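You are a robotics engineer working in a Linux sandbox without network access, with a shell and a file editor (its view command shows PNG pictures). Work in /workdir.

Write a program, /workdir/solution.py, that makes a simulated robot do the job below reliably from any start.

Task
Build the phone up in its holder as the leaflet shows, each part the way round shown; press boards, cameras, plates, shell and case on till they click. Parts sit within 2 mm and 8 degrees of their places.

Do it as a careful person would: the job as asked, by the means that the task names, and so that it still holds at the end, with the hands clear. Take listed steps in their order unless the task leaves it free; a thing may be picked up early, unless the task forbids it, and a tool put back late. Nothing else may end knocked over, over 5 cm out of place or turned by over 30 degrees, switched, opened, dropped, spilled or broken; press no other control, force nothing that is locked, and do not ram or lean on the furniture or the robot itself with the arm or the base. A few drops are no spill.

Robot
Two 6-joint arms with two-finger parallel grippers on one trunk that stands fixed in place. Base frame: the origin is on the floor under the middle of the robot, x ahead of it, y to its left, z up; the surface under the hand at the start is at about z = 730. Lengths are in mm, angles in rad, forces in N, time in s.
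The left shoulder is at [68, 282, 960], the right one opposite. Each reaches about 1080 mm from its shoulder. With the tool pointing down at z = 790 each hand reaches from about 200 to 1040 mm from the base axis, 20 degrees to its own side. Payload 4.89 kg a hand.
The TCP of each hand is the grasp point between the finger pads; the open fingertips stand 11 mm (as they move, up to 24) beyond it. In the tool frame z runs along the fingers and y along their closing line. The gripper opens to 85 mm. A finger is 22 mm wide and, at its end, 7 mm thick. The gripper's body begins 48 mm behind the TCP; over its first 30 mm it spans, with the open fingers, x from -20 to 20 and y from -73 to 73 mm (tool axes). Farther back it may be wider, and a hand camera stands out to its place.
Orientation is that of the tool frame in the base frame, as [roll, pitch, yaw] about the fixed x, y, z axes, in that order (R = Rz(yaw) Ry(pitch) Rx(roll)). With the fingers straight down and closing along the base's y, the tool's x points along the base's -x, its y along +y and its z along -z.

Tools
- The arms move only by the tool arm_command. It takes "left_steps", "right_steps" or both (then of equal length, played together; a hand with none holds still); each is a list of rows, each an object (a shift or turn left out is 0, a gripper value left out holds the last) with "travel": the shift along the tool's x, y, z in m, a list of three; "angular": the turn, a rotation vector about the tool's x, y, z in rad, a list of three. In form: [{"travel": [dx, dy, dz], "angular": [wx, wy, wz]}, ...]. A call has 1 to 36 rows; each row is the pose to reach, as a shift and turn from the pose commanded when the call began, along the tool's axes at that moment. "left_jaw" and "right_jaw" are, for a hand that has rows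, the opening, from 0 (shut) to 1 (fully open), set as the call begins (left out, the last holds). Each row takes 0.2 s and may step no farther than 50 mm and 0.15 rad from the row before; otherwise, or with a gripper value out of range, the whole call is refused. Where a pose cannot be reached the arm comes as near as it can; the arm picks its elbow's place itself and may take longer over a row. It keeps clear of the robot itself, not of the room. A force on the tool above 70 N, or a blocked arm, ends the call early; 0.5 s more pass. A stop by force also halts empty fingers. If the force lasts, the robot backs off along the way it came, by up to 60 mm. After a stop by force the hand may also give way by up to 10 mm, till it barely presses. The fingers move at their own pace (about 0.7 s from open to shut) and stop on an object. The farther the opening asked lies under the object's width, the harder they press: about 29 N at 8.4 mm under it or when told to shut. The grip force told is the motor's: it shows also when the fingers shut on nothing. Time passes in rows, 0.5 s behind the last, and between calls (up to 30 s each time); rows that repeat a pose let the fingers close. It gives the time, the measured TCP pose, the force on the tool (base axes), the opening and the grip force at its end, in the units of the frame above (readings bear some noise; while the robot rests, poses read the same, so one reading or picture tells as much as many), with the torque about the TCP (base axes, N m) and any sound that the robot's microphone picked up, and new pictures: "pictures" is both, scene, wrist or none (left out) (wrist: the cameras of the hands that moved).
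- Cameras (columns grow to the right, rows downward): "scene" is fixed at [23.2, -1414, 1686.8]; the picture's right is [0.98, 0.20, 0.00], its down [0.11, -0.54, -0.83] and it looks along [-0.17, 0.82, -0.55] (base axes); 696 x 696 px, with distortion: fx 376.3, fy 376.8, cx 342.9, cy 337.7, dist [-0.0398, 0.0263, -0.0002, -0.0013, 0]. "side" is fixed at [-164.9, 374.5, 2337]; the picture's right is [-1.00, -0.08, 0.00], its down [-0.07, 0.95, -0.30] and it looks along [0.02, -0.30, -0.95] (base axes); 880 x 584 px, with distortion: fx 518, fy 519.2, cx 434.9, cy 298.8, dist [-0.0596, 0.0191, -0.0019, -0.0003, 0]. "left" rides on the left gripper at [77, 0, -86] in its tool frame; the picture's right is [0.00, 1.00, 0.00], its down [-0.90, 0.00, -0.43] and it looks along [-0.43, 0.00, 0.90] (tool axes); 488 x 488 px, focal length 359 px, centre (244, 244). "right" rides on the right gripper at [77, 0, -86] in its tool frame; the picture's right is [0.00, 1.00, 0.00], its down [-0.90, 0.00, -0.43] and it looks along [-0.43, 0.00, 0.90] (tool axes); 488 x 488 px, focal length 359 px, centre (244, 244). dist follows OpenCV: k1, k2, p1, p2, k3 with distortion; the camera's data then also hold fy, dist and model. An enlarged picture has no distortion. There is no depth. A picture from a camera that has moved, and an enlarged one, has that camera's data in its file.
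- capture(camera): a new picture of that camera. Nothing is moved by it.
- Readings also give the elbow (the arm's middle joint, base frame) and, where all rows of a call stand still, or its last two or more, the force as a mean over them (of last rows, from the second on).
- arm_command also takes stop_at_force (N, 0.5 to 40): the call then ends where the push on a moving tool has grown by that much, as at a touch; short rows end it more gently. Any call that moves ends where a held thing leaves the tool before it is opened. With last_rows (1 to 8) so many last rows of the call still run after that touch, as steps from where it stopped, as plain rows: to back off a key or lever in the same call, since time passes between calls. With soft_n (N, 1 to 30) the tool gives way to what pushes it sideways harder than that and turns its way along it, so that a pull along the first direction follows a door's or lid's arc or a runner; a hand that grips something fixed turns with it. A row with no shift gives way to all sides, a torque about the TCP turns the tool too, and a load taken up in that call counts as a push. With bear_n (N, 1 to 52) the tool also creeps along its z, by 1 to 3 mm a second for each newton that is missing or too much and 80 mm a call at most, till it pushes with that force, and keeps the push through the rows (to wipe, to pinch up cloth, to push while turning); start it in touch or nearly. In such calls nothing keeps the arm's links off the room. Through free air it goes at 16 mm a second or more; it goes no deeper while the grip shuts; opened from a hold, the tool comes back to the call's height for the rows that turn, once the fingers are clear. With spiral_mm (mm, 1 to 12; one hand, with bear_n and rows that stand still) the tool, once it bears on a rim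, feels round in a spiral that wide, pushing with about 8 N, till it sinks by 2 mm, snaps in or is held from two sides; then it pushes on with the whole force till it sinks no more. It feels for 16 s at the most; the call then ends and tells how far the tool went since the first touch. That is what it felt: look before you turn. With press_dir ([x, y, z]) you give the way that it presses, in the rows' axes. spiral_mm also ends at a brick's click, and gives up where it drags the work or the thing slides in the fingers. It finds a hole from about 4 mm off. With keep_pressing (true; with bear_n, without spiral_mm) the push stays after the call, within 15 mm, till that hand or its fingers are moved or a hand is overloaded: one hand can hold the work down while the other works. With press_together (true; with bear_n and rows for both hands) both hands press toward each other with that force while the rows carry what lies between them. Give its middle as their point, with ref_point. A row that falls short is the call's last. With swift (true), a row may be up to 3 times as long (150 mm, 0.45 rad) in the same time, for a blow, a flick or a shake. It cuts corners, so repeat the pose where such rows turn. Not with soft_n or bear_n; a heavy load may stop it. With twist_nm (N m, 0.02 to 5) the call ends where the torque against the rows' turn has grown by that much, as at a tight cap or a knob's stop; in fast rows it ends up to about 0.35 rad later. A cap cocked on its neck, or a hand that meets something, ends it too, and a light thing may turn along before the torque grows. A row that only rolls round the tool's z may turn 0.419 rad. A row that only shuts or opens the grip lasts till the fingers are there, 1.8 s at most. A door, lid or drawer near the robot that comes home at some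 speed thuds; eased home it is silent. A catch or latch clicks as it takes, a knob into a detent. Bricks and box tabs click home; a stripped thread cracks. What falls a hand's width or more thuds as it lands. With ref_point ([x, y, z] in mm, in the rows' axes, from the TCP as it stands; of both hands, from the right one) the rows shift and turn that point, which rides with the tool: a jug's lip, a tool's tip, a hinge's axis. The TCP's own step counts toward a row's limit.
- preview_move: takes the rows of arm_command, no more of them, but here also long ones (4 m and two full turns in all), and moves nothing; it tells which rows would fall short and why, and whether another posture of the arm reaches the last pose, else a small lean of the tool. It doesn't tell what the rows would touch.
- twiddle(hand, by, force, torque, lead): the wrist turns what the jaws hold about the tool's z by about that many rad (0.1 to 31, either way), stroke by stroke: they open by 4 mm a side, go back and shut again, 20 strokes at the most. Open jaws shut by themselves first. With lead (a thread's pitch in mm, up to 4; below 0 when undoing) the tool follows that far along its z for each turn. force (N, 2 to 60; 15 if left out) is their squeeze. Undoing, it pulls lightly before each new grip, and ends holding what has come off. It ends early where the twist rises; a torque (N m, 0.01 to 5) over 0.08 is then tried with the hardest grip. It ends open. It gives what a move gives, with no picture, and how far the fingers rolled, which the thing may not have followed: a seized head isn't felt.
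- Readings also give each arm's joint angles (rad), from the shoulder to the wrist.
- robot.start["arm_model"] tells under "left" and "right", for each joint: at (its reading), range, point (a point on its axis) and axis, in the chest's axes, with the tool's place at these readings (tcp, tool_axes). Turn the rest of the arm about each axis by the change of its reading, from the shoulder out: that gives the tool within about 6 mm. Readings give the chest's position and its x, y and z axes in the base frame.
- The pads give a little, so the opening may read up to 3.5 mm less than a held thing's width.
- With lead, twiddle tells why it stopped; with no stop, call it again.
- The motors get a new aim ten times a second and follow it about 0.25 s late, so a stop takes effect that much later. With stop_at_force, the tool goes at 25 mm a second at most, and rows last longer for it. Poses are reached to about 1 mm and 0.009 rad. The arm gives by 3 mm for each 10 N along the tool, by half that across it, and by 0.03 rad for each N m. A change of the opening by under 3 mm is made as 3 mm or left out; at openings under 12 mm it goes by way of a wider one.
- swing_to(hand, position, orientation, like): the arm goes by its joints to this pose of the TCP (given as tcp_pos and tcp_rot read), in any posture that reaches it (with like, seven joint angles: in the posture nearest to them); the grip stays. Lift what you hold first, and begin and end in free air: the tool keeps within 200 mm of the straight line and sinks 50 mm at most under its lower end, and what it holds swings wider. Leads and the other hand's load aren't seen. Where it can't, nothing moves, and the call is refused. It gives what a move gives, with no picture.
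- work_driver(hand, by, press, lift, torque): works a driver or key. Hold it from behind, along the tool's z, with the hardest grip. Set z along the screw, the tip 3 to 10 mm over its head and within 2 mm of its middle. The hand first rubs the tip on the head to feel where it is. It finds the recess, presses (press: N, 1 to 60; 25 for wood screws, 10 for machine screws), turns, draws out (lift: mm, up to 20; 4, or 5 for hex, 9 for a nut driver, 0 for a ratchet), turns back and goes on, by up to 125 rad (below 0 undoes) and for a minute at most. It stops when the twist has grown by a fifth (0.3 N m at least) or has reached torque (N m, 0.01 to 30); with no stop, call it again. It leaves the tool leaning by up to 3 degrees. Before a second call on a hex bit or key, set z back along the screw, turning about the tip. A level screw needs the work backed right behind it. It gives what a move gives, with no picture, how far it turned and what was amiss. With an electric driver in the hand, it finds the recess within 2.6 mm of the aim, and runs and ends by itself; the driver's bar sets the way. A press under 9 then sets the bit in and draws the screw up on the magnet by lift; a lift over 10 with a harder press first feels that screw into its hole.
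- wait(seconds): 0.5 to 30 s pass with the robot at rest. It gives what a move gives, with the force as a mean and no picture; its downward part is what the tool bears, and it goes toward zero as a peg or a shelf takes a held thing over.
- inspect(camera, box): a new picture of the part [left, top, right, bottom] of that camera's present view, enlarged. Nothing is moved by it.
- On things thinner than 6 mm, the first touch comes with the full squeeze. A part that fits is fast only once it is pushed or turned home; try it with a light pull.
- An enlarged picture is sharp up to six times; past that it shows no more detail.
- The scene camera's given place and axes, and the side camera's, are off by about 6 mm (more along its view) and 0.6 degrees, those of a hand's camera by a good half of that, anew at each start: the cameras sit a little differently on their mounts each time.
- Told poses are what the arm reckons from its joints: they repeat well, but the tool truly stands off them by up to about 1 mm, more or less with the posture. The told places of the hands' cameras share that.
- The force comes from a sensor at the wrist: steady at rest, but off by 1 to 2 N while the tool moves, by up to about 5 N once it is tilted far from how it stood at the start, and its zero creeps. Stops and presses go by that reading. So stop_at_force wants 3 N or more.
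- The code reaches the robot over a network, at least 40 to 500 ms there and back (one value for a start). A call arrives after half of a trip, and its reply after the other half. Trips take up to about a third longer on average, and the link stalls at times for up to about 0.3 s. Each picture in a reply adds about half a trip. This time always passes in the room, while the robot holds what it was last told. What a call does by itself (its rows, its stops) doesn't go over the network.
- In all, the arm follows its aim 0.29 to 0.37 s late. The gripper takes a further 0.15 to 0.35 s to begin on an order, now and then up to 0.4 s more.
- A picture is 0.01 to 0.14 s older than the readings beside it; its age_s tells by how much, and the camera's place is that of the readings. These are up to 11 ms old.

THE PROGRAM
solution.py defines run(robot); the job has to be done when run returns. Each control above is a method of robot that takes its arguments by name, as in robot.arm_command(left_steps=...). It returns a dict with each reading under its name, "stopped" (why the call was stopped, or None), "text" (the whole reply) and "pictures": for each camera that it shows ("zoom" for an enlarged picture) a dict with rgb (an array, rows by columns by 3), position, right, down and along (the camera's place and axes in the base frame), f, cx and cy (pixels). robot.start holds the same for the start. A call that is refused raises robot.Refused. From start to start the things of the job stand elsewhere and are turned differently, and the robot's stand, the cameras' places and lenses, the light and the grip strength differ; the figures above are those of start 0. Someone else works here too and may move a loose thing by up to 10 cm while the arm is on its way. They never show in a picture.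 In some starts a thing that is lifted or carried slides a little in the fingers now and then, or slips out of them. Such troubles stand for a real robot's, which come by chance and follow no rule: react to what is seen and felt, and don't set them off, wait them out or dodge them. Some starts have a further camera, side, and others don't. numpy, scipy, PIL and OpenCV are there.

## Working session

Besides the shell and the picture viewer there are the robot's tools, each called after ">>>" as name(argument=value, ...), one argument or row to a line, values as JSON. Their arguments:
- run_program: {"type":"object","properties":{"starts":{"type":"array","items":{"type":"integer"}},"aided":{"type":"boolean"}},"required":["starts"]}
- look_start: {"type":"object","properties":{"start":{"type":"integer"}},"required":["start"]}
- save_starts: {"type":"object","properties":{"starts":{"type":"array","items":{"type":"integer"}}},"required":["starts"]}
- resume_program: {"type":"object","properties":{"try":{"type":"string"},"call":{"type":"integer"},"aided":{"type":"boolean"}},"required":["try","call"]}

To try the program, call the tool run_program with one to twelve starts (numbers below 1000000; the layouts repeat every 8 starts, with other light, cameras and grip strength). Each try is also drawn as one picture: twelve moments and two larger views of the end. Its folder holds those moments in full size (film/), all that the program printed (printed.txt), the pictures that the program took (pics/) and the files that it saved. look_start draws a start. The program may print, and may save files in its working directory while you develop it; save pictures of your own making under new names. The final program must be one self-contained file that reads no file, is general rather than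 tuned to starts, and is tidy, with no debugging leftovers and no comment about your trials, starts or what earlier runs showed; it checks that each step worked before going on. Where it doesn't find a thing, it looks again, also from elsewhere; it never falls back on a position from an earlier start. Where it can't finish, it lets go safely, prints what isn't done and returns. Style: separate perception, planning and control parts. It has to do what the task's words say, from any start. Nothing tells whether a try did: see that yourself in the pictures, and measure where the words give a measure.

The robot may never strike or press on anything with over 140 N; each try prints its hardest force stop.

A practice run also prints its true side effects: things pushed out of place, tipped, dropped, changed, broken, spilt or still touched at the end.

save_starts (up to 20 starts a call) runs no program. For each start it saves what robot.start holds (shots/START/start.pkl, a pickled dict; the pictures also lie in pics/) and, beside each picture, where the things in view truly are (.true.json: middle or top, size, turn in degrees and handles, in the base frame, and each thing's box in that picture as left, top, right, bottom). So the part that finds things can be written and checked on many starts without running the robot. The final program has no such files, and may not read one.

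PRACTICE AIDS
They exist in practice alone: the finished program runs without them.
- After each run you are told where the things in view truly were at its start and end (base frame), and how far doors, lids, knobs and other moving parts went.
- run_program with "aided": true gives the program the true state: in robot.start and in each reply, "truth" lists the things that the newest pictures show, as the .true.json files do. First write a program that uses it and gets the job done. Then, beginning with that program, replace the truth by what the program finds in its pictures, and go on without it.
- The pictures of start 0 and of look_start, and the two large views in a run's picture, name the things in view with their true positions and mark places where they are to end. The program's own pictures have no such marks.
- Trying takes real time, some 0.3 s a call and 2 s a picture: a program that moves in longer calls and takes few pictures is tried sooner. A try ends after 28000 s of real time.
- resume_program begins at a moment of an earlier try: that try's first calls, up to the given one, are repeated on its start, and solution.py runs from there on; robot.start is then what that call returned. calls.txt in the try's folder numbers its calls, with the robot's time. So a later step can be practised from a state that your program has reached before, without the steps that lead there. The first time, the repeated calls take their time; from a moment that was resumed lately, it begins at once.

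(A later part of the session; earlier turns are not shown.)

```bash
cd /workdir && cat dev/src/25_finding.py
```

```text
def overturned(part):
    """The other lies in which a part may come to rest; the large ones don't fall far enough to turn over."""
    return LIES[1:] if part.tumbles else LIES[1:2] if SHAPES[part.name].radius < 30 else []


def scan(shape, view, z, rests, headings, cell_mm, count):
    """The best matches anywhere in a picture from above: scores and poses, with the middle at height z."""
    middle = view.ground(view.centre, z)
    step = max(1, round(cell_mm * view.scale(middle)))
    reach = len(view.rgb) // (2 * step)
    guesses = [centred(shape, turn(EZ, a) @ rest, middle) for rest in rests for a in headings]
    maps = np.array([match_map(shape, view.unhidden(), T, reach, step) for T in guesses])
    grid = np.stack(np.meshgrid(*[np.arange(-reach, reach + 1)] * 2), -1).reshape(-1, 2) * step + view.centre
    best, found = maps.max(0) * pick_pixels(view.clear, grid).reshape(maps.shape[1:]), []
    for _ in range(count):
        v, u = np.unravel_index(best.argmax(), best.shape)
        point = view.ground(view.centre + (np.array([u, v]) - reach) * step, z)
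        found.append((best[v, u], centred(shape, guesses[maps[:, v, u].argmax()], point)))
        cv2.circle(best, (int(u), int(v)), int(max(shape.radius, 8) / cell_mm), -9, -1)
    return found


def stiffness(T, frame, shifts, turns):
    """A prior at T that allows these deviations (mm and rad) along the axes of frame."""
    R = np.kron(np.eye(2), frame[:3, :3].T @ T[:3, :3])
    return T, R.T @ np.diag(1 / np.square(np.r_[shifts, turns])) @ R


def refine_flat(name, views, T):
    """The pose of a large level thing that lies at about T and at that height."""
    return levelled(refine(SHAPES[name], views, T, (12, 8, 5, 3), stiffness(T, np.eye(4), (50, 50, 0.1), (1e-3, 1e-3, 1))).pose)


def find_flat(name, view, z, headings, cell_mm):
    """A large level thing at about height z, from one picture from above."""
    shape = SHAPES[name]
    score, T = scan(shape, view, z + shape.middle[2], [np.eye(4)], headings, cell_mm, 1)[0]
    return score, refine_flat(name, [view], T)


def distant_shape(part):
    return SHAPES.get(part.name + ' from afar', SHAPES[part.name])


def glimpse(shape, view, T):
    """A part's pose from one distant picture, which tells little of its height."""
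    reaches = (4, 3, 2) if shape.radius < 30 else (9, 6, 4, 2)
    sighting = refine(shape, [view], T, reaches, stiffness(T, np.eye(4), (20, 20, 3), (0.15, 0.15, 1)))
    shown = view.clear[shape.paint(view, sighting.pose) > 0]
    return sighting._replace(edges=sighting.edges * shown.sum() / max(shown.size, 1))


def search(part, view, z, any_lie=True):
    """Where the part may lie in a picture from above, the likeliest first."""
    shape, sightings = distant_shape(part), []
    cell = np.clip(shape.radius / 14, 1.1, 3.5)
    headings = np.arange(0, 2 * np.pi / part.ways - 0.01, rad(15 if shape.radius < 30 else 7.5))
    spots = scan(shape, view, z + shape.middle[2], [np.eye(4)], headings, cell, 6)
    if any_lie and overturned(part):
        spots += scan(shape, view, z + shape.middle[2], overturned(part)[:3], headings, cell, 4)
    for _, T in spots:
        guesses = leanings(shape, T, rad([-5, 0, 5]), rad([24 if shape.radius < 30 else 8]))
        sightings += [max((glimpse(shape, view, G) for _, G in best_matches(shape, view, guesses, 3 * cell, cell / 2)[:3]),
                          key=Sighting.merit)]
    return sorted(sightings, key=Sighting.merit, reverse=True)


def sort_out(parts, view, z, known):
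    """Poses for as many of the parts as a picture from above shows; known holds where they were last seen."""
    found = {}

    def claim(part, sighting):
        shape = SHAPES[part.name]
        free = pick_pixels(view.clear, view.project(apply(sighting.pose, [shape.middle])))[0]
        if part not in found and free and sighting.score() > 0.85:
            found[part] = sighting.pose
            view.hide(apply(sighting.pose, shape.corners))

    parts = sorted(parts, key=lambda part: -SHAPES[part.name].radius)
    for part in parts:
        if part in known:
            sighting = glimpse(distant_shape(part), view, known[part])
            if sighting.markings > 0.3 or sighting.edges > 0.85:
                claim(part, sighting)
    for part in parts:
        if part not in found and SHAPES[part.name].radius > 12:
            claim(part, search(part, view, z, any_lie=False)[0])
    rivals = [(part, sighting) for part in parts if part not in found for sighting in search(part, view, z)]
    for rival in sorted(rivals, key=lambda rival: -rival[1].merit()):
        claim(*rival)
    return found


def measure(part, views, T, possible):
    """The part's pose from close views, in any possible lie; where lies look alike, the one nearest to T."""
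    shape = SHAPES[part.name]
    middle = apply(T, shape.middle)
    best = None
    for turns, lie in product(([0], np.arange(1, 12 // part.ways) * np.pi / 6), [np.eye(4)] + overturned(part)):
        if best and (best.merit() > 1.15 or any(turns) and best.edges > 0.7):
            break
        rest = centred(shape, levelled(T) @ lie, middle)
        guesses = leanings(shape, rest, turns, rad([20] if any(turns) else [14, 27]))
        free = stereo_fit(shape, views, [T] * (not best) + guesses, keep=3 if best else 5)
        flat = centred(shape, levelled(free.pose), apply(free.pose, shape.middle))
        level = refine(shape, views, flat, (8, 5, 3, 2), stiffness(flat, np.eye(4), (9, 9, 9), (1e-4, 1e-4, 1)))
        level, free = (fit if possible(fit.pose) else Sighting(fit.pose, 0, 0, 0) for fit in (level, free))
        fit = level if level.score() > free.score() - 0.06 else free
        if best is None or fit.merit() > best.merit() + 0.03:
            best = fit
    return best


def in_place(part, views, T):
    """How well close views bear out that the part lies level at T, or a little proud of it."""
    shape = SHAPES[part.name]
    pixels = [best_shift(shape, view, T @ shift(z=0.7), 1.6, 0.2)[1] for view in views]
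    starts = [centred(shape, T, meeting_point(views, pixels)[0]), T, T @ shift(z=1.5)]
    prior = stiffness(T, T, (2 if part is SIM else 0.6, 0.6, 1.5), (0.015, 0.08 if part is SIM else 0.015, 0.03))
    return max((refine(shape, views, G, (9, 6, 4, 2), prior) for G in starts), key=Sighting.score)


def slot_filled(view, mouth):
    """Whether the SIM slot, with its middle at mouth, is closed: an open one is darker than the wall around it."""
    heights = np.arange(-2.4, 2.5, 0.2)
    slot, wall = (np.array([np.median(pick_pixels(view.channels[..., 0], view.project(apply(mouth, [(0, y, z) for y in span]))))
                            for z in heights]) for span in (np.arange(-5, 5.1), np.arange(-19, -9.9)))
    return np.convolve(slot / np.maximum(wall, 1), np.ones(7) / 7, 'valid').min() > 0.6


def find_fingers(view, tips, opening):
    """How far the fingertips stand beside the tip frame, along its x and y, from a picture of them."""
    shape = Shape([mark(side * (opening / 2 + offset), 20, width, 40, 0, colour) for side in (1, -1)
                   for offset, width, colour in ((0.82, 1.65, DARK), (4.22, 5.15, GREY))])
    front = pose((PAD_HALF_WIDTH, 0, 0), np.c_[-EY, -EZ, EX])
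    fits = []
    for x in np.arange(-2, 2.1, 0.8):
        for y in np.arange(-2, 2.1, 0.8):
            T = tips @ shift(x, y) @ front
            fits.append(refine(shape, [view], T, (7, 4, 2), stiffness(T, tips, (2, 2, 0.01), (0.01, 0.01, 0.01))))
    best = max(fits, key=lambda fit: fit.edges)
    return (inv(tips) @ best.pose @ inv(front))[:2, 3] if best.edges > 0.5 else np.zeros(2)


def follow(part, view, T, tool):
    """The pose of a part that lies at about T, from the picture taken just before gripping it."""
    shape = SHAPES[part.name]
    near = best_matches(shape, view, [T], 5, 0.4)[0][1]
    prior = stiffness(T, tool, (5, 5, 0.15), (0.02, 0.02, 0.1))
    return refine(shape, [view], near, (10, 6, 4, 3), prior)


def as_gripped(part, view, T, tool):
    """The pose of a part that has just been gripped at about T, and a copy of its shape with the edges as seen there."""
    shape = SHAPES[part.name]
    starts = [shift(*(x * tool[:3, 0])) @ T for x in (0, -0.8, 0.8)] + [best_matches(shape, view, [T], 2, 0.2)[0][1]]
    prior = stiffness(T, tool, (1.5, 1, 0.3), (0.02, 0.03, 0.02))
    sighting = max((refine(shape, [view], G, (10, 6, 4, 3), prior) for G in starts), key=Sighting.score)
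    for angle in rad([-22, -11, 11, 22]):
        G = centred(shape, turn(tool[:3, 0], angle) @ T, apply(sighting.pose, shape.middle))
        rolled = refine(shape, [view], G, (10, 6, 4, 3), stiffness(G, tool, (1.5, 1, 0.6), (0.15, 0.03, 0.02)))
        sighting = rolled if rolled.edges > sighting.edges + 0.1 else sighting
    index = shape.outline(view, sighting.pose)[2]
    points, found, _, weight = trace(shape, view, sighting.pose, 4)
    seen = apply(view.inverse @ sighting.pose, points)
    seen[:, :2] = (found - view.centre) / view.f * seen[:, 2:]
    imprint, clear = copy.copy(shape), weight > 0.7
    imprint.edges, imprint.owner, imprint.fillet = (rows[index[clear]] for rows in (shape.edges, shape.owner, shape.fillet))
    imprint.up = sighting.pose[2, :3]
    imprint.edges[:, 0] += (apply(inv(sighting.pose) @ view.pose, seen) - points)[clear]
    return sighting, imprint


def in_hand(imprint, view, T, tool):
    """The pose of a held part that was last known at T; it may have slid or swivelled between the pads."""
    still = refine(imprint, [view], T, (6, 4, 3), stiffness(T, tool, (1, 1, 0.3), (0.02, 0.03, 0.02)))
    if still.edges > 0.8:
        return still._replace(pose=T)
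    middle = apply(T, imprint.middle)
    guesses = [centred(imprint, turn(tool[:3, 1], a) @ T, middle - d * EZ)
               for a in rad([0, -7, 7, -15, 15, -25, 25]) for d in (0, 1.5, 3, 6)]
    prior = stiffness(T, tool, (2, 1, 3), (0.02, 0.2, 0.02))
    slid = max((refine(imprint, [view], G, (10, 6, 4, 3, 2), prior)
                for _, G in best_matches(imprint, view, guesses, 8, np.clip(imprint.radius / 40, 0.3, 1))[:4]), key=Sighting.score)
    return slid if slid.edges > still.edges + 0.12 else still._replace(pose=T)
```

```bash
cd /workdir && cat dev/src/30_planning.py
```

```text
# ======================================================================================
# Planning
# ======================================================================================
# A solid is a box, held as the 4 x 4 matrix that maps the cube from -1 to 1 onto it.
# The tip frame has the tool's axes and its origin midway between the ends of the fingers.

BITE = 3.5              # how far the pads should reach below a part's upper edge
SHALLOW = 2.2           # at less than this they hold a part only with a corner, and only when they lean a little
MAX_YAW, MAX_TILT = rad(125), rad(56)
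TIPPING = rad(75)       # a flat part that is let go at this tilt falls on its underside
CUBE = box_corners((-1, -1, -1), (1, 1, 1))

Grasp = namedtuple('Grasp', 'tips width bite slack way')
Grasp.__doc__ = "The tip frame in the part's frame, width and depth gripped, the play of each open finger, the way out."
Plan = namedtuple('Plan', 'cost grasp goal')


def finger_length(opening):
    """How far the fingertips stand beyond the TCP: they swing on links of 57 mm."""
    return 24.1 - 57 + np.sqrt(57 ** 2 - ((opening - 11) / 2) ** 2)


def upright(yaw=0.0, pitch=0.0):
    """The tool pointing down, leant forwards and then turned about the vertical, in degrees."""
    return turn(EZ, rad(yaw)) @ turn(EY, rad(pitch) + np.pi)


def viewpoint(point, orientation, distance, camera):
    """The tool pose of that orientation at which its camera looks at the point from that distance."""
    turned = orientation @ camera
    return placed(turned, point - distance * turned[:3, 2]) @ inv(camera)


def solid(x0, x1, y0, y1, z0, z1):
    return pose(((x0 + x1) / 2, (y0 + y1) / 2, (z0 + z1) / 2), np.diag([x1 - x0, y1 - y0, z1 - z0]) / 2)


def part_solids(part):
    shape = SHAPES[part.name]
    return np.array([solid(p.x - p.sx / 2, p.x + p.sx / 2, p.y - p.sy / 2, p.y + p.sy / 2, p.z0, p.z1 + 0.7 * (p.corner * 2 == p.sx))
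                     for p in shape.prisms if p.z1 > p.z0])


def hand_solids(width, slack=0.0):
    """The fingers, swept from that width to their open place, then palm, camera and wrist; in the tip frame."""
    inner, outer = width / 2, width / 2 + slack + PAD_THICKNESS
    fingers = [solid(-half, half, *sorted((s * inner, s * (outer + back))), -72, -start)
               for s in (1, -1) for half, back, start in ((PAD_HALF_WIDTH, 0, 0), (8, 7.3, 5.5))]
    palm = 65 + 0.12 * width
    return np.array(fingers + [solid(-22, 22, -palm, palm, -110, -50), solid(55, 100, -25, 25, -150, -100),
                               solid(-48, 48, -48, 48, -330, -100)])


def grown(solids, sideways, upwards):
    """The solids made larger by a margin to the sides and above."""
    solids = np.array(solids)
    edges = solids[:, :3, :3]
    lengths = norm(edges, axis=1, keepdims=True)
    edges *= 1 + np.where(np.abs(edges[:, 2:]) > 0.7 * lengths, upwards, sideways) / lengths
    return solids


def corners_of(solids):
    return np.vstack([apply(S, CUBE) for S in solids])


def headroom(moving, fixed, way=EZ, offsets=((0, 0, 0),)):
    """For each offset of the moving solids: how far they must go along way to be clear of the fixed ones for good."""
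    a, b = (s.reshape(-1, 3, 4) for s in np.broadcast_arrays(moving[:, None, :3], fixed[None, :, :3]))
    ea, eb = (unit(s[..., :3].swapaxes(1, 2)) for s in (a, b))
    axes = np.concatenate([ea, eb, np.cross(ea[:, :, None], eb[:, None]).reshape(-1, 9, 3)], 1)
    axes = unit(np.where(norm(axes, axis=2, keepdims=True) < 1e-3, way, axes))
    axes *= np.where(axes @ way < 0, -1, 1)[..., None]
    reach = (np.abs(axes @ a[..., :3]).sum(2) + np.abs(axes @ b[..., :3]).sum(2))[..., None]
    gap, moves = axes @ (a - b)[..., 3:], axes @ np.transpose(offsets)
    rate = np.maximum(axes @ way, 1e-6)[..., None]
    enter, leave = ((-reach - gap - moves) / rate).max(1), ((reach - gap - moves) / rate).min(1)
    return np.where(enter < leave, leave, -np.inf).max(0)


def near(solids, point):
    """Those of the solids that a hand at the point may meet: the taller they are, the farther off."""
    inside = np.clip(np.einsum('kij,j->ki', inv(solids), np.r_[point, 1]), -1, 1)
    height = solids[:, 2, 3] + np.abs(solids[:, 2, :3]).sum(1) - point[2]
    return solids[norm(np.einsum('kij,kj->ki', solids, inside)[:, :3] - point, axis=1) < 130 + 2 * np.maximum(height, 0)]


def up_axis(T):
    """The axis of the thing's own frame that points most nearly upwards."""
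    k = np.argmax(np.abs(T[2, :3]))
    return np.eye(3)[k] * np.sign(T[2, k])


def best_way_round(part, T, frame):
    """Of the poses that look the same as T, the one that is turned least from frame, or is rolled about its x."""
    alike = [T @ turn(EZ, 2 * np.pi * k / part.ways) for k in range(part.ways)]
    return max(alike, key=lambda other: other[:3, 0] @ frame[:3, 0] + 0.5 * other[:3, 1] @ frame[:3, 1])


def attitude(tool):
    """The tool's orientation as a lean about x and about y, after a turn about the vertical."""
    lean = unit(np.cross(tool[:3, 2], EZ)) * np.arccos(np.clip(-tool[2, 2], -1, 1))
    return np.r_[lean[:2], heading(turn(lean, -1) @ tool @ inv(upright()))]


def posture_cost(tool):
    """How awkward the tool's orientation is; infinite where it shouldn't be used."""
    lean = np.arccos(np.clip(-tool[2, 2], -1, 1))
    yaw = abs(np.arctan2(-tool[0, 1] - tool[1, 0], tool[1, 1] - tool[0, 0]))
    return 1.5 * lean + 1.5 * lean ** 2 + 0.2 * yaw if lean < MAX_TILT and yaw < MAX_YAW else np.inf


def grasp_families(part, T):
    """For each closing direction and pitch: the tips' orientation and places (part's frame), width, bites and costs."""
    body = part_solids(part)[0]
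    half, up = np.diag(body)[:3], up_axis(T)
    wanted = BITE if half[2] < 5 else 2 * BITE
    for closing in np.vstack([np.eye(3), -np.eye(3)]):
        width = 2 * half @ np.abs(closing)
        if closing @ up or not 4 < width < WIDEST - 10:
            continue
        along = np.cross(up, closing)
        length, top = 2 * half @ np.abs(along), body[:3, 3] + up * half
        span = min(length / 2 + 7, 14)
        spots = np.linspace(-0.5, 0.5, 41) * min(length, 60)
        for pitch in rad([0, -12, 12, -20, 20, -25, 25, -40, 40, -50, 50, -55, 55]):
            R = pose(rotation=np.c_[along, closing, -up]) @ turn(EY, pitch)
            if not np.isfinite(posture_cost(T @ R)):
                continue
            corner = -PAD_HALF_WIDTH * np.sign(pitch) * R[:3, 0]
            offsets, depths = (g.ravel() for g in np.meshgrid(np.arange(-span, span + 0.1, 0.7),
                                                              np.arange(0.5, wanted + 1.5 - corner @ up, 0.35)))
            places = top + np.outer(offsets, along) - np.outer(depths + corner @ up, up)
            edge = (top + spots[:, None] * along - places[:, None]) @ R[:3, :3]
            inside = np.minimum(2 * (PAD_HALF_WIDTH - np.abs(edge[..., 0])), -edge[..., 2])
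            bite, share = inside.max(1), np.clip(inside / wanted, 0, 1)
            hold = np.minimum(share.mean(1) * min(length, 60) / min(length, 12), share.max(1))
            off_centre = np.abs(share @ spots) / np.maximum(share.sum(1), 1e-6)
            pinch = depths < SHALLOW
            bite[pinch], off_centre[pinch] = depths[pinch], np.abs(offsets + corner @ along)[pinch]
            hold[pinch] = (0.15 + 0.03 * depths[pinch]) * (off_centre[pinch] < length / 2 - 1.5) * (rad(15) < abs(pitch) < rad(30))
            cost = 12 * (1 - hold) ** 1.5 + 0.1 * off_centre + 0.02 * np.abs(offsets) + 0.1 * np.abs(bite - wanted - 0.5)
            good = (hold > 0.14) & (bite < 9)
            if good.any():
                yield R, places[good], width, bite[good], cost[good] + posture_cost(T @ R)


def plan_handling(part, T, goals, obstacles, guide, reachable, failed=()):
    """The best grasp of the part at T that can also set it down at one of the goals, or None.

    Up to the height guide above a goal, its walls lead a part that is let go.
    Grasps like the failed ones (tip frames, as they stood) cost more.
    """
    best = Plan(np.inf, None, None)
    here = near(obstacles, T[:3, 3])
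    for R, places, width, bite, cost in sorted(grasp_families(part, T), key=lambda family: family[-1].min()):
        ends = sorted(((goal, extra + posture_cost(goal @ R)) for goal, extra in goals), key=lambda end: end[1])
        for other in (other for other in failed if angle_between(T @ R, other) < rad(7)):
            cost += 1.5 * np.exp(-norm(apply(T, places) - other[:3, 3], axis=1) / 12)
        if not ends or cost.min() + ends[0][1] >= best.cost:
            continue
        closing = T[:3, :3] @ R[:3, 1]
        way = unit(EZ - closing[2] * closing)
        slack, crowding = np.zeros(len(places)), np.full(len(places), np.inf)
        left = np.flatnonzero(cost + ends[0][1] < best.cost)
        for play, margin, penalty in ((1.2, 0.4, 3.0), (1.7, 0.8, 1.2), (2.5, 1.3, 0.0)):
            hand = T @ R @ hand_solids(width, play)
            left = left[headroom(hand, grown(here, margin, 0.15 + margin / 4), way, places[left] @ T[:3, :3].T) <= 0]
            slack[left], crowding[left] = play, penalty
        for goal, extra in ends:
            left = np.flatnonzero(cost + crowding + extra < best.cost)
            if not len(left):
                break
            drop = release_height(goal @ R, width, obstacles, places[left] @ goal[:3, :3].T)
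            total = (cost + crowding)[left] + extra + 0.5 * drop + 1.5 * np.maximum(drop - guide, 0)
            total[drop > guide + (3 if guide else 0.6)] = np.inf
            k = left[total.argmin()]
            grasp = Grasp(placed(R, places[k]), width, bite[k], slack[k], way)
            if total.min() < best.cost:
                if not reachable(T @ grasp.tips):
                    break
                if reachable(goal @ grasp.tips):
                    best = Plan(total.min(), grasp, goal)
    return best if best.grasp else None


def release_height(tips, width, obstacles, offsets=((0, 0, 0),), margin=0.8):
    """How far above that pose the fingers must stay so that they can open."""
    there = grown(near(obstacles, tips[:3, 3]), margin, 0.35)
    return np.maximum(headroom(tips @ hand_solids(width, 1.8), there, EZ, offsets), 0)


def plan_drag(part, T, obstacles, skip):
    """How the shut fingers can draw a hemmed-in part into the open: their tip frame and the shift, or None.

    So many of the best ways are skipped.
    """
    solids, middle = T @ part_solids(part), apply(T, SHAPES[part.name].middle)
    here, paths = near(obstacles, middle), []
    for sixteenth, length in product(range(16), (8, 16, 30)):
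        path = np.linspace(0, length, 7)[:, None] * turn(EZ, sixteenth * np.pi / 8)[:3, 0]
        blocked = headroom(solids, here, EZ, path) > 1
        cramped = [headroom(grown(solids[:1], room, 0), here, EZ, path[-1:])[0] > 1 for room in (2, 5, 9, 13, 18)]
        if not blocked[-1]:
            paths.append((2 * blocked.mean() + np.mean(cramped) + length / 200, path))
    spots = np.array(list(product(range(-16, 17, 2), range(-16, 17, 2), [0])), float)
    for _, path in sorted(paths, key=lambda option: option[0])[skip:]:
        holds = []
        for tips in (placed(upright(yaw), middle) for yaw in (0, 30, -30, 60, -60, 90)):
            hand = tips @ hand_solids(0)
            contact = headroom(hand[0:4:2], grown(solids, -1.5, 0), EZ, spots)
            free = contact > np.max([headroom(hand, grown(here, 0.8, 0.3), EZ, spots + step) for step in path], 0)
            holds += [(norm(spot), shift(*spot[:2], z) @ tips) for spot, z in zip(spots[free], contact[free])]
        if holds:
            return min(holds, key=lambda hold: hold[0])[1], path[-1]
    return None


class Bench:
    """What one arm knows of the bench, in the terms of its own readings."""

    def __init__(self, side, chassis, fitted, reachable):
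        self.side, self.chassis, self.fitted, self.reachable = side, chassis, fitted, reachable
        self.tray = None
        self.loose = {}     # where the parts that aren't fitted were last known
        self.failed = []    # the tip frames of grasps that did not hold

    def height(self, level):
        return self.chassis[2, 3] + level

    def seat(self, part):
        return self.chassis @ shift(*part.seat)

    def stand(self, part):
        return self.tray @ shift(*part.stand, PEDESTAL - TRAY)

    def pedestal(self, part):
        x, y = SHAPES[part.name].size[:2] * PEDESTAL_SHARE / 2
        return self.stand(part) @ solid(-x, x, -y, y, MAT - PEDESTAL, 0)

    def over_chassis(self, point):
        return bool(np.all(np.abs(apply(inv(self.chassis), point)[:2]) < SHAPES['chassis'].size[:2] / 2))

    def blocks(self, table):
        return self.chassis @ np.array([solid(*row[:4], MAT, row[4]) for row in table])

    def supports(self):
        """The table, the holder, the tray and its pedestals."""
        x, y = SHAPES['tray'].size[:2] / 2
        fixed = [self.chassis @ solid(-500, 500, -600, 600, MAT - 30, MAT), self.tray @ solid(-x, x, -y, y, MAT - TRAY - 5, 0)]
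        return np.array([*fixed, *self.blocks(HOLDER_BLOCKS), *(self.pedestal(part) for part in PARTS if part.side == self.side)])

    def neighbours(self, but):
        """The loose parts, with room for what a distant picture leaves open."""
        return [S for part, T in self.loose.items() if part != but for S in grown(T @ part_solids(part), 1, 3)]

    def obstacles(self, but):
        """All that the hand must keep off, the unknown things behind and beside the work area included."""
        beyond = [shift(110, 0, MAT) @ turn(EY, rad(27)) @ solid(0, 300, -600, 600, 0, 400),
                  solid(-250, 200, 340, 600, MAT, 115), solid(-250, 200, -600, -340, MAT, 115)]
        fitted = [S for part in self.fitted if part != but for S in self.seat(part) @ part_solids(part)]
        return np.array([*self.supports(), *(self.chassis @ np.array(beyond)), *self.blocks(CHASSIS_BLOCKS), *fitted, *self.neighbours(but)])

    def can_lie(self, part, T):
        """Whether a part at T neither floats nor is sunk into what bears it."""
        solids = T @ part_solids(part)
        if self.over_chassis(apply(T, SHAPES[part.name].middle)) and corners_of(solids)[:, 2].min() < self.height(-1):
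            return False
        sunk = headroom(grown(solids[:1], -1.5, 0), self.supports())[0] > 2.5
        return not sunk and headroom(grown(solids, 1.5, 0), self.obstacles(part))[0] > -3

    def rested(self, part, T):
        """A measured pose, levelled if it is nearly level and set on what bears it if it nearly is."""
        shape = SHAPES[part.name]
        if angle_between(T, levelled(T)) < rad(4):
            T = centred(shape, levelled(T), apply(T, shape.middle))
            levels = (MAT, TRAY, PEDESTAL, FLOOR)
        else:
            levels = (MAT, TRAY)
        lowest = corners_of(T @ part_solids(part))[:, 2].min()
        bearing = [self.height(level) - lowest for level in levels]
        gap = min(bearing, key=abs)
        return shift(z=gap) @ T if abs(gap) < 1.4 else T

    def fallen(self, part, T):
        """Where a part that is lost at T is likeliest to lie."""
        T = centred(SHAPES[part.name], levelled(T), apply(T, SHAPES[part.name].middle))
        return shift(z=headroom(T @ part_solids(part), self.obstacles(part))[0]) @ T

    def stands(self, part, lie, turning):
        """Poses on free pedestals where the part can wait, lying so, each with a cost.

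        For turning it over, the fingers must be able to reach down beside the pedestal.
        """
        shape, options = SHAPES[part.name], []
        for owner in (other for other in PARTS if other.side == self.side):
            for quarter in range(4):
                T = turn(EZ, quarter * np.pi / 2) @ lie
                size, room = np.abs(T[:3, :3]) @ shape.size, SHAPES[owner.name].size[:2] * PEDESTAL_SHARE
                T = centred(shape, self.stand(owner) @ T, apply(self.stand(owner), (0, 0, size[2] / 2)))
                others = np.array(self.neighbours(part) or [self.chassis @ solid(-1, 1, -1, 1, -1, 1)])
                if np.any(room < 0.3 * size[:2]) or headroom(grown(T @ part_solids(part), 4, 0), others)[0] > 0:
                    continue
                if turning and size[1] > room[1] + 2 and size[1] >= size[0] - 1:
                    options.append((T, owner.stand[0] / 30))
                elif not turning and np.all(room < size[:2] - 1):
                    options.append((T, 0.5 * (owner != part) + 4 * (quarter > 0) + owner.stand[0] / 300))
        return sorted(options, key=lambda option: option[1])[:6]

    def delivery(self, part):
        """Where the fingers bring the part: its seat, or for the SIM carrier the mouth of its slot."""
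        return self.seat(part) @ shift(x=-SLOT_ENTRY * (part is SIM))

    def in_slot(self, T):
        """Whether the nose of the SIM carrier, at T, is inside its slot."""
        x, y, z = apply(inv(self.seat(SIM)) @ T, (SHAPES[SIM.name].high[0], 0, 0))
        return x > SHAPES[SIM.name].low[0] and abs(y) < 2.5 and abs(z) < 2.5 and angle_between(T, self.chassis) < rad(14)

    def delivered(self, part, T):
        return self.in_slot(T) if part is SIM else self.is_at(T, self.seat(part), 1.6, 3.2, 7)

    def is_at(self, T, goal, sideways, proud, angle):
        off = (inv(goal) @ T)[:3, 3]
        return norm(off[:2]) < sideways and -1 < off[2] < proud and angle_between(T, goal) < rad(angle)

    def clearings(self, part, lies):
        """Poses on the free mat with the part in one of these lies, each with a cost."""
        shape, options = SHAPES[part.name], []
        for lie, eighth, x in product(lies, range(8), CLEARING):
            T = centred(shape, turn(EZ, eighth * np.pi / 4) @ lie, np.array([x, 0, 0]))
            options.append((self.chassis @ shift(z=MAT - apply(T, shape.corners)[:, 2].min()) @ T, 0))
        return options

    def plan(self, part, T, haste=0.0):
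        """The next handling of the part: to its seat if a grasp allows that, else aside into a better lie.

        With more haste, a poorer grasp is good enough to go straight to the seat.
        """
        obstacles = self.obstacles(part)

        def onward(start):
            return plan_handling(part, start, [(self.delivery(part), 0)], obstacles, part.guide, self.reachable, self.failed)

        def aside(goals, fall=0):
            fresh = [(goal, cost) for goal, cost in goals if not self.is_at(T, goal, 3, 2, 10)]
            return plan_handling(part, T, fresh, obstacles, fall, self.reachable, self.failed)

        up, same = up_axis(T), pose(rotation=np.round((turn(EZ, -heading_of(levelled(T))) @ levelled(T))[:3, :3]))
        if up[2] < 0 and not part.tumbles:
            tipped = [turn(axis, sign * TIPPING) for axis in (EX, EY) for sign in (1, -1)]
            return (aside(self.clearings(part, tipped), 6) or aside(self.stands(part, same, False))
                    or aside(self.clearings(part, [same])))
        direct, stands = onward(T), self.stands(part, np.eye(4), False)[:4]
        later = [(goal, cost, onward(goal)) for goal, cost in stands]
        least = min((plan.cost for _, _, plan in later if plan), default=np.inf)
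        excess = direct.cost - least if direct and direct.grasp.bite >= SHALLOW else np.inf
        if excess < 1.2 + haste:
            return direct
        plan = aside([(goal, cost + plan.cost - least) for goal, cost, plan in later if plan])
        if plan or direct:
            return plan if plan and excess > 0.4 * plan.cost else direct
        plan = aside(self.stands(part, turn(EX, np.pi / 2), True)) if up[2] < 0 else None
        return plan or aside(self.stands(part, same, up[2] < 1)) or aside(self.clearings(part, [same]))
```

```bash
cd /workdir && cat dev/src/40_control.py
```

```text
# ======================================================================================
# Control
# ======================================================================================

ARM_STIFFNESS = 2.7     # N/mm along the tool
DRAG_FORCE = 4
PINCH_FORCE = 7         # on what a flat part lies on; it keeps the fingertips from riding up over the part's edges


class Trouble(Exception):
    """A step did not go as planned."""


class OutOfReach(Trouble):
    """The arm fell short of a pose."""


class Lost(Trouble):
    """A part is nowhere to be seen."""


def glide(start, end, step, angle=0.13):
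    """Poses on the straight way from start to end, the end included."""
    x = untwist(inv(start) @ end)
    count = int(max(1, np.ceil(norm(x[:3]) / step - 1e-6), np.ceil(norm(x[3:]) / angle)))
    return [start @ twist(x * k / count) for k in range(1, count + 1)]


def sweep(start, end, step, angle):
    """As glide, for a tool that points downwards: it turns by way of its usual heading, not round the back."""
    a, b = (np.r_[T[:3, 3], attitude(T)] for T in (start, end))
    count = int(np.ceil(max(1, norm((b - a)[:3]) / step, (norm((b - a)[3:5]) + abs(b[5] - a[5])) / angle)))
    return [placed(turn(np.r_[x[3:5], 0], 1) @ turn(EZ, x[5]) @ upright(), x[:3]) for x in np.linspace(a, b, count + 1)[1:]]


def nearest_on_path(poses, T):
    """The pose on the path through these poses that lies nearest to T."""
    dense = poses[:1] + [P for A, B in zip(poses, poses[1:]) for P in glide(A, B, 0.1, 0.002)]
    return min(dense, key=lambda P: norm(P[:3, 3] - T[:3, 3]) + 20 * angle_between(P, T))


class Arm:
    """One arm with its gripper and camera."""

    def __init__(self, robot, side):
        self.robot, self.side = robot, side
        self.mount = np.eye(4)          # how the camera sits off its nominal pose
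        self.stretch = np.zeros(3)      # how the fingertips sit off theirs, as that camera sees it
        self.load = np.zeros((0, 3))    # corners of what the hand holds, in the tool's frame
        self.clicks = 0
        self.reach = {}                 # which steep or near poses the arm can take
        self.posture = list(robot.start[side + '_joint angles'])
        self.read(robot.start)
        self.aim = self.tcp
        picture = robot.start['pictures'][side]
        self.camera = inv(self.tcp) @ told_pose(picture)
        self.focal, self.pixels = picture['f'], len(picture['rgb'])

    def read(self, reply):
        rotation = Rotation.from_euler('xyz', reply[self.side + '_tcp_rot']).as_matrix()
        self.tcp = pose(reply[self.side + '_tcp_pos'], rotation)
        self.force = np.array(reply[self.side + '_contact_force'], float)
        self.opening = float(reply[self.side + '_opening'])
        self.stopped = reply['stopped']
        self.clicks += sum(line.startswith('heard') and ('snap' in line or 'click' in line)
                           for line in reply['text'].splitlines())

    def tips(self, opening):
        """The tip frame in the tool's frame."""
        return shift(*(self.stretch + finger_length(opening) * EZ))

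    def rows(self, poses):
        steps = (untwist(inv(self.aim) @ T) for T in poses)
        return {self.side + '_steps': [dict(travel=(x[:3] / 1000).tolist(), angular=x[3:].tolist()) for x in steps]}

    def reachable(self, tips):
        """Whether the arm can bring the fingertips to that pose, with some lean to spare."""
        x = attitude(tips)
        if norm(x[:2]) < rad(30) and abs(x[2]) < rad(100) and tips[0, 3] > 420:
            return True
        key = (*np.round(tips[:3, 3] / 25), *np.round(x / 0.1))
        if key not in self.reach:
            further = placed(turn(np.r_[x[:2], 0], 0.08) @ tips, tips[:3, 3]) @ inv(self.tips(20))
            path = sweep(self.aim, shift(z=50) @ further, 60, 0.25) + [further]
            self.reach[key] = 'fall short' not in self.robot.preview_move(**self.rows(path))['text']
        return self.reach[key]

    def play(self, poses, jaw=None, **options):
        """Runs through the poses; tells whether that went without a stop."""
        for first in range(0, len(poses), 36):
            batch = poses[first:first + 36]
            options.update(self.rows(batch))
            if jaw is not None:
                options[self.side + '_jaw'] = float(np.clip(jaw / WIDEST, 0, 1))
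            self.read(self.robot.arm_command(**options))
            if self.stopped:
                on_path = "row's line" in self.stopped
                self.aim = nearest_on_path([self.aim] + batch, self.tcp) if on_path else self.tcp
                return False
            self.aim = batch[-1]
        return True

    def go(self, *targets, step=40.0, rest=1, **options):
        poses = [self.aim]
        for target in targets:
            poses += glide(poses[-1], target, step)
        return self.play(poses[1:] + poses[-1:] * rest, **options)

    def set_jaw(self, opening):
        self.go(self.aim, jaw=opening, rest=4)

    def above(self, T, height):
        """T, raised if need be so that fingers and load are above that height."""
        ends = apply(self.tips(11), box_corners((-PAD_HALF_WIDTH, -12 - self.opening / 2, 0), (PAD_HALF_WIDTH, 12 + self.opening / 2, 0)))
        return shift(z=max(0.0, height - apply(T, np.vstack([ends, self.load]))[:, 2].min())) @ T

    def travel(self, target, height, jaw=None):
        """Goes up to that height, across and down to the target."""
        step, angle = (20, 0.09) if len(self.load) else (45, 0.14)
        poses = [self.aim]
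        start, end = self.above(self.aim, height), self.above(target, height)
        if start[2, 3] > self.aim[2, 3] + 0.5:
            poses += glide(self.aim, start, step / 2) + [start]
            if jaw is not None:
                self.play(poses[1:])
                poses = [self.aim]
        poses += [self.above(T, height) for T in sweep(start, end, step, angle)]
        if end[2, 3] > target[2, 3] + 0.5:
            poses += [end] + glide(end, target, step / 3)
        if self.play(poses[1:] + [target] * 2, jaw) and 2 < norm(self.tcp[:3, 3] - target[:3, 3]) < 20:
            self.go(target)
            self.aim = self.tcp
            self.go(target, step=5, rest=2)
        if self.stopped:
            raise Trouble(f'the {self.side} arm was {self.stopped.partition(";")[0]}')
        if norm(self.tcp[:3, 3] - target[:3, 3]) > 4 or angle_between(self.tcp, target) > 0.05:
            self.aim = self.tcp
            raise OutOfReach(f'the {self.side} arm did not get where it was sent')

    def unwind(self, target):
        """Rises and swings to the target in the posture that the arm had at the start."""
        self.go(shift(z=120) @ self.aim, step=20)
        angles = Rotation.from_matrix(target[:3, :3]).as_euler('xyz')
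        self.read(self.robot.swing_to(hand=self.side, position=target[:3, 3].tolist(), orientation=angles.tolist(), like=self.posture))
        self.aim = self.tcp
        self.go(target)

    def trim(self, way=EZ):
        """Takes a step down in free air and corrects the aim by what the tool then reads sideways.

        The arm ignores changes of under a millimetre, so the correction comes with the next step.
        """
        self.go(shift(*(-2.2 * way)) @ self.aim, rest=2)
        miss = self.tcp[:3, 3] - self.aim[:3, 3]
        turned = twist(np.r_[0, 0, 0, 0.8 * untwist(inv(self.aim) @ self.tcp)[3:]])
        self.aim = shift(*(0.6 * (miss - (miss @ way) * way))) @ self.aim @ turned

    def lower(self, target, way=EZ, force=4):
        """Goes down along way to the target, or till it touches; gives the distance left."""
        last = shift(*(2.2 * way)) @ target
        if (self.aim[:3, 3] - last[:3, 3]) @ way < 1 or self.go(last, step=2.2, rest=0, stop_at_force=force):
            self.go(target, step=3.3, rest=2)
        return (self.tcp[:3, 3] - target[:3, 3]) @ way

    def feel(self, target, force=3):
        """Creeps towards the target till it touches; tells whether it did."""
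        return not self.go(target, step=1.0, rest=1, stop_at_force=force)

    def pinch(self, opening, way):
        """Closes the fingers to that opening while their corners bear on the surface just below them."""
        bearing = self.feel(shift(*(-2.4 * way)) @ self.aim)
        touching = self.aim
        if bearing:
            self.go(shift(*(-PINCH_FORCE / ARM_STIFFNESS * way)) @ touching, step=3)
        self.set_jaw(opening)
        self.go(touching, step=3, rest=2)

    def drag(self, target, pull):
        """Bears on what lies at about the target and draws it along by pull; gives how far it went."""
        if not self.feel(shift(z=-2) @ target):
            return np.zeros(3)
        bearing = shift(z=-DRAG_FORCE / ARM_STIFFNESS) @ self.aim
        self.go(bearing, step=3)
        self.go(shift(*pull) @ bearing, step=3, stop_at_force=3 * DRAG_FORCE)
        return self.aim[:3, 3] - bearing[:3, 3]

    def push(self, direction, force):
        """Pushes on what the tool touches with that force and draws back a little; gives how far it got."""
        start = self.aim
        self.go(shift(*(direction * force / 2)) @ start, step=1.2, rest=2, stop_at_force=force)
        reached = self.tcp
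        self.go(shift(*(-2.5 * direction)) @ start, step=4)
        return reached

    def look(self, point=None, radius=None):
        """A picture; enlarged to a ball of that radius about the point, if these are given."""
        half = u = v = self.pixels // 2
        if point is not None:
            q = apply(inv(self.tcp @ self.camera @ self.mount), point)
            half = int(np.clip(self.focal * radius / q[2], self.pixels / 12 + 1, half))
            u, v = np.clip(q[:2] / q[2] * self.focal + u, half, self.pixels - half).astype(int).tolist()
        reply = self.robot.inspect(camera=self.side, box=[u - half, v - half, u + half, v + half])
        if self.side + '_tcp_pos' in reply:
            self.read(reply)
        view = View(reply['pictures']['zoom'], self.tcp @ self.camera, self.mount)
        if self.opening > WIDEST - 3:
            for finger in (self.tcp @ self.tips(self.opening) @ hand_solids(self.opening - 2))[:4]:
                view.hide(apply(finger, CUBE))
        return view
```

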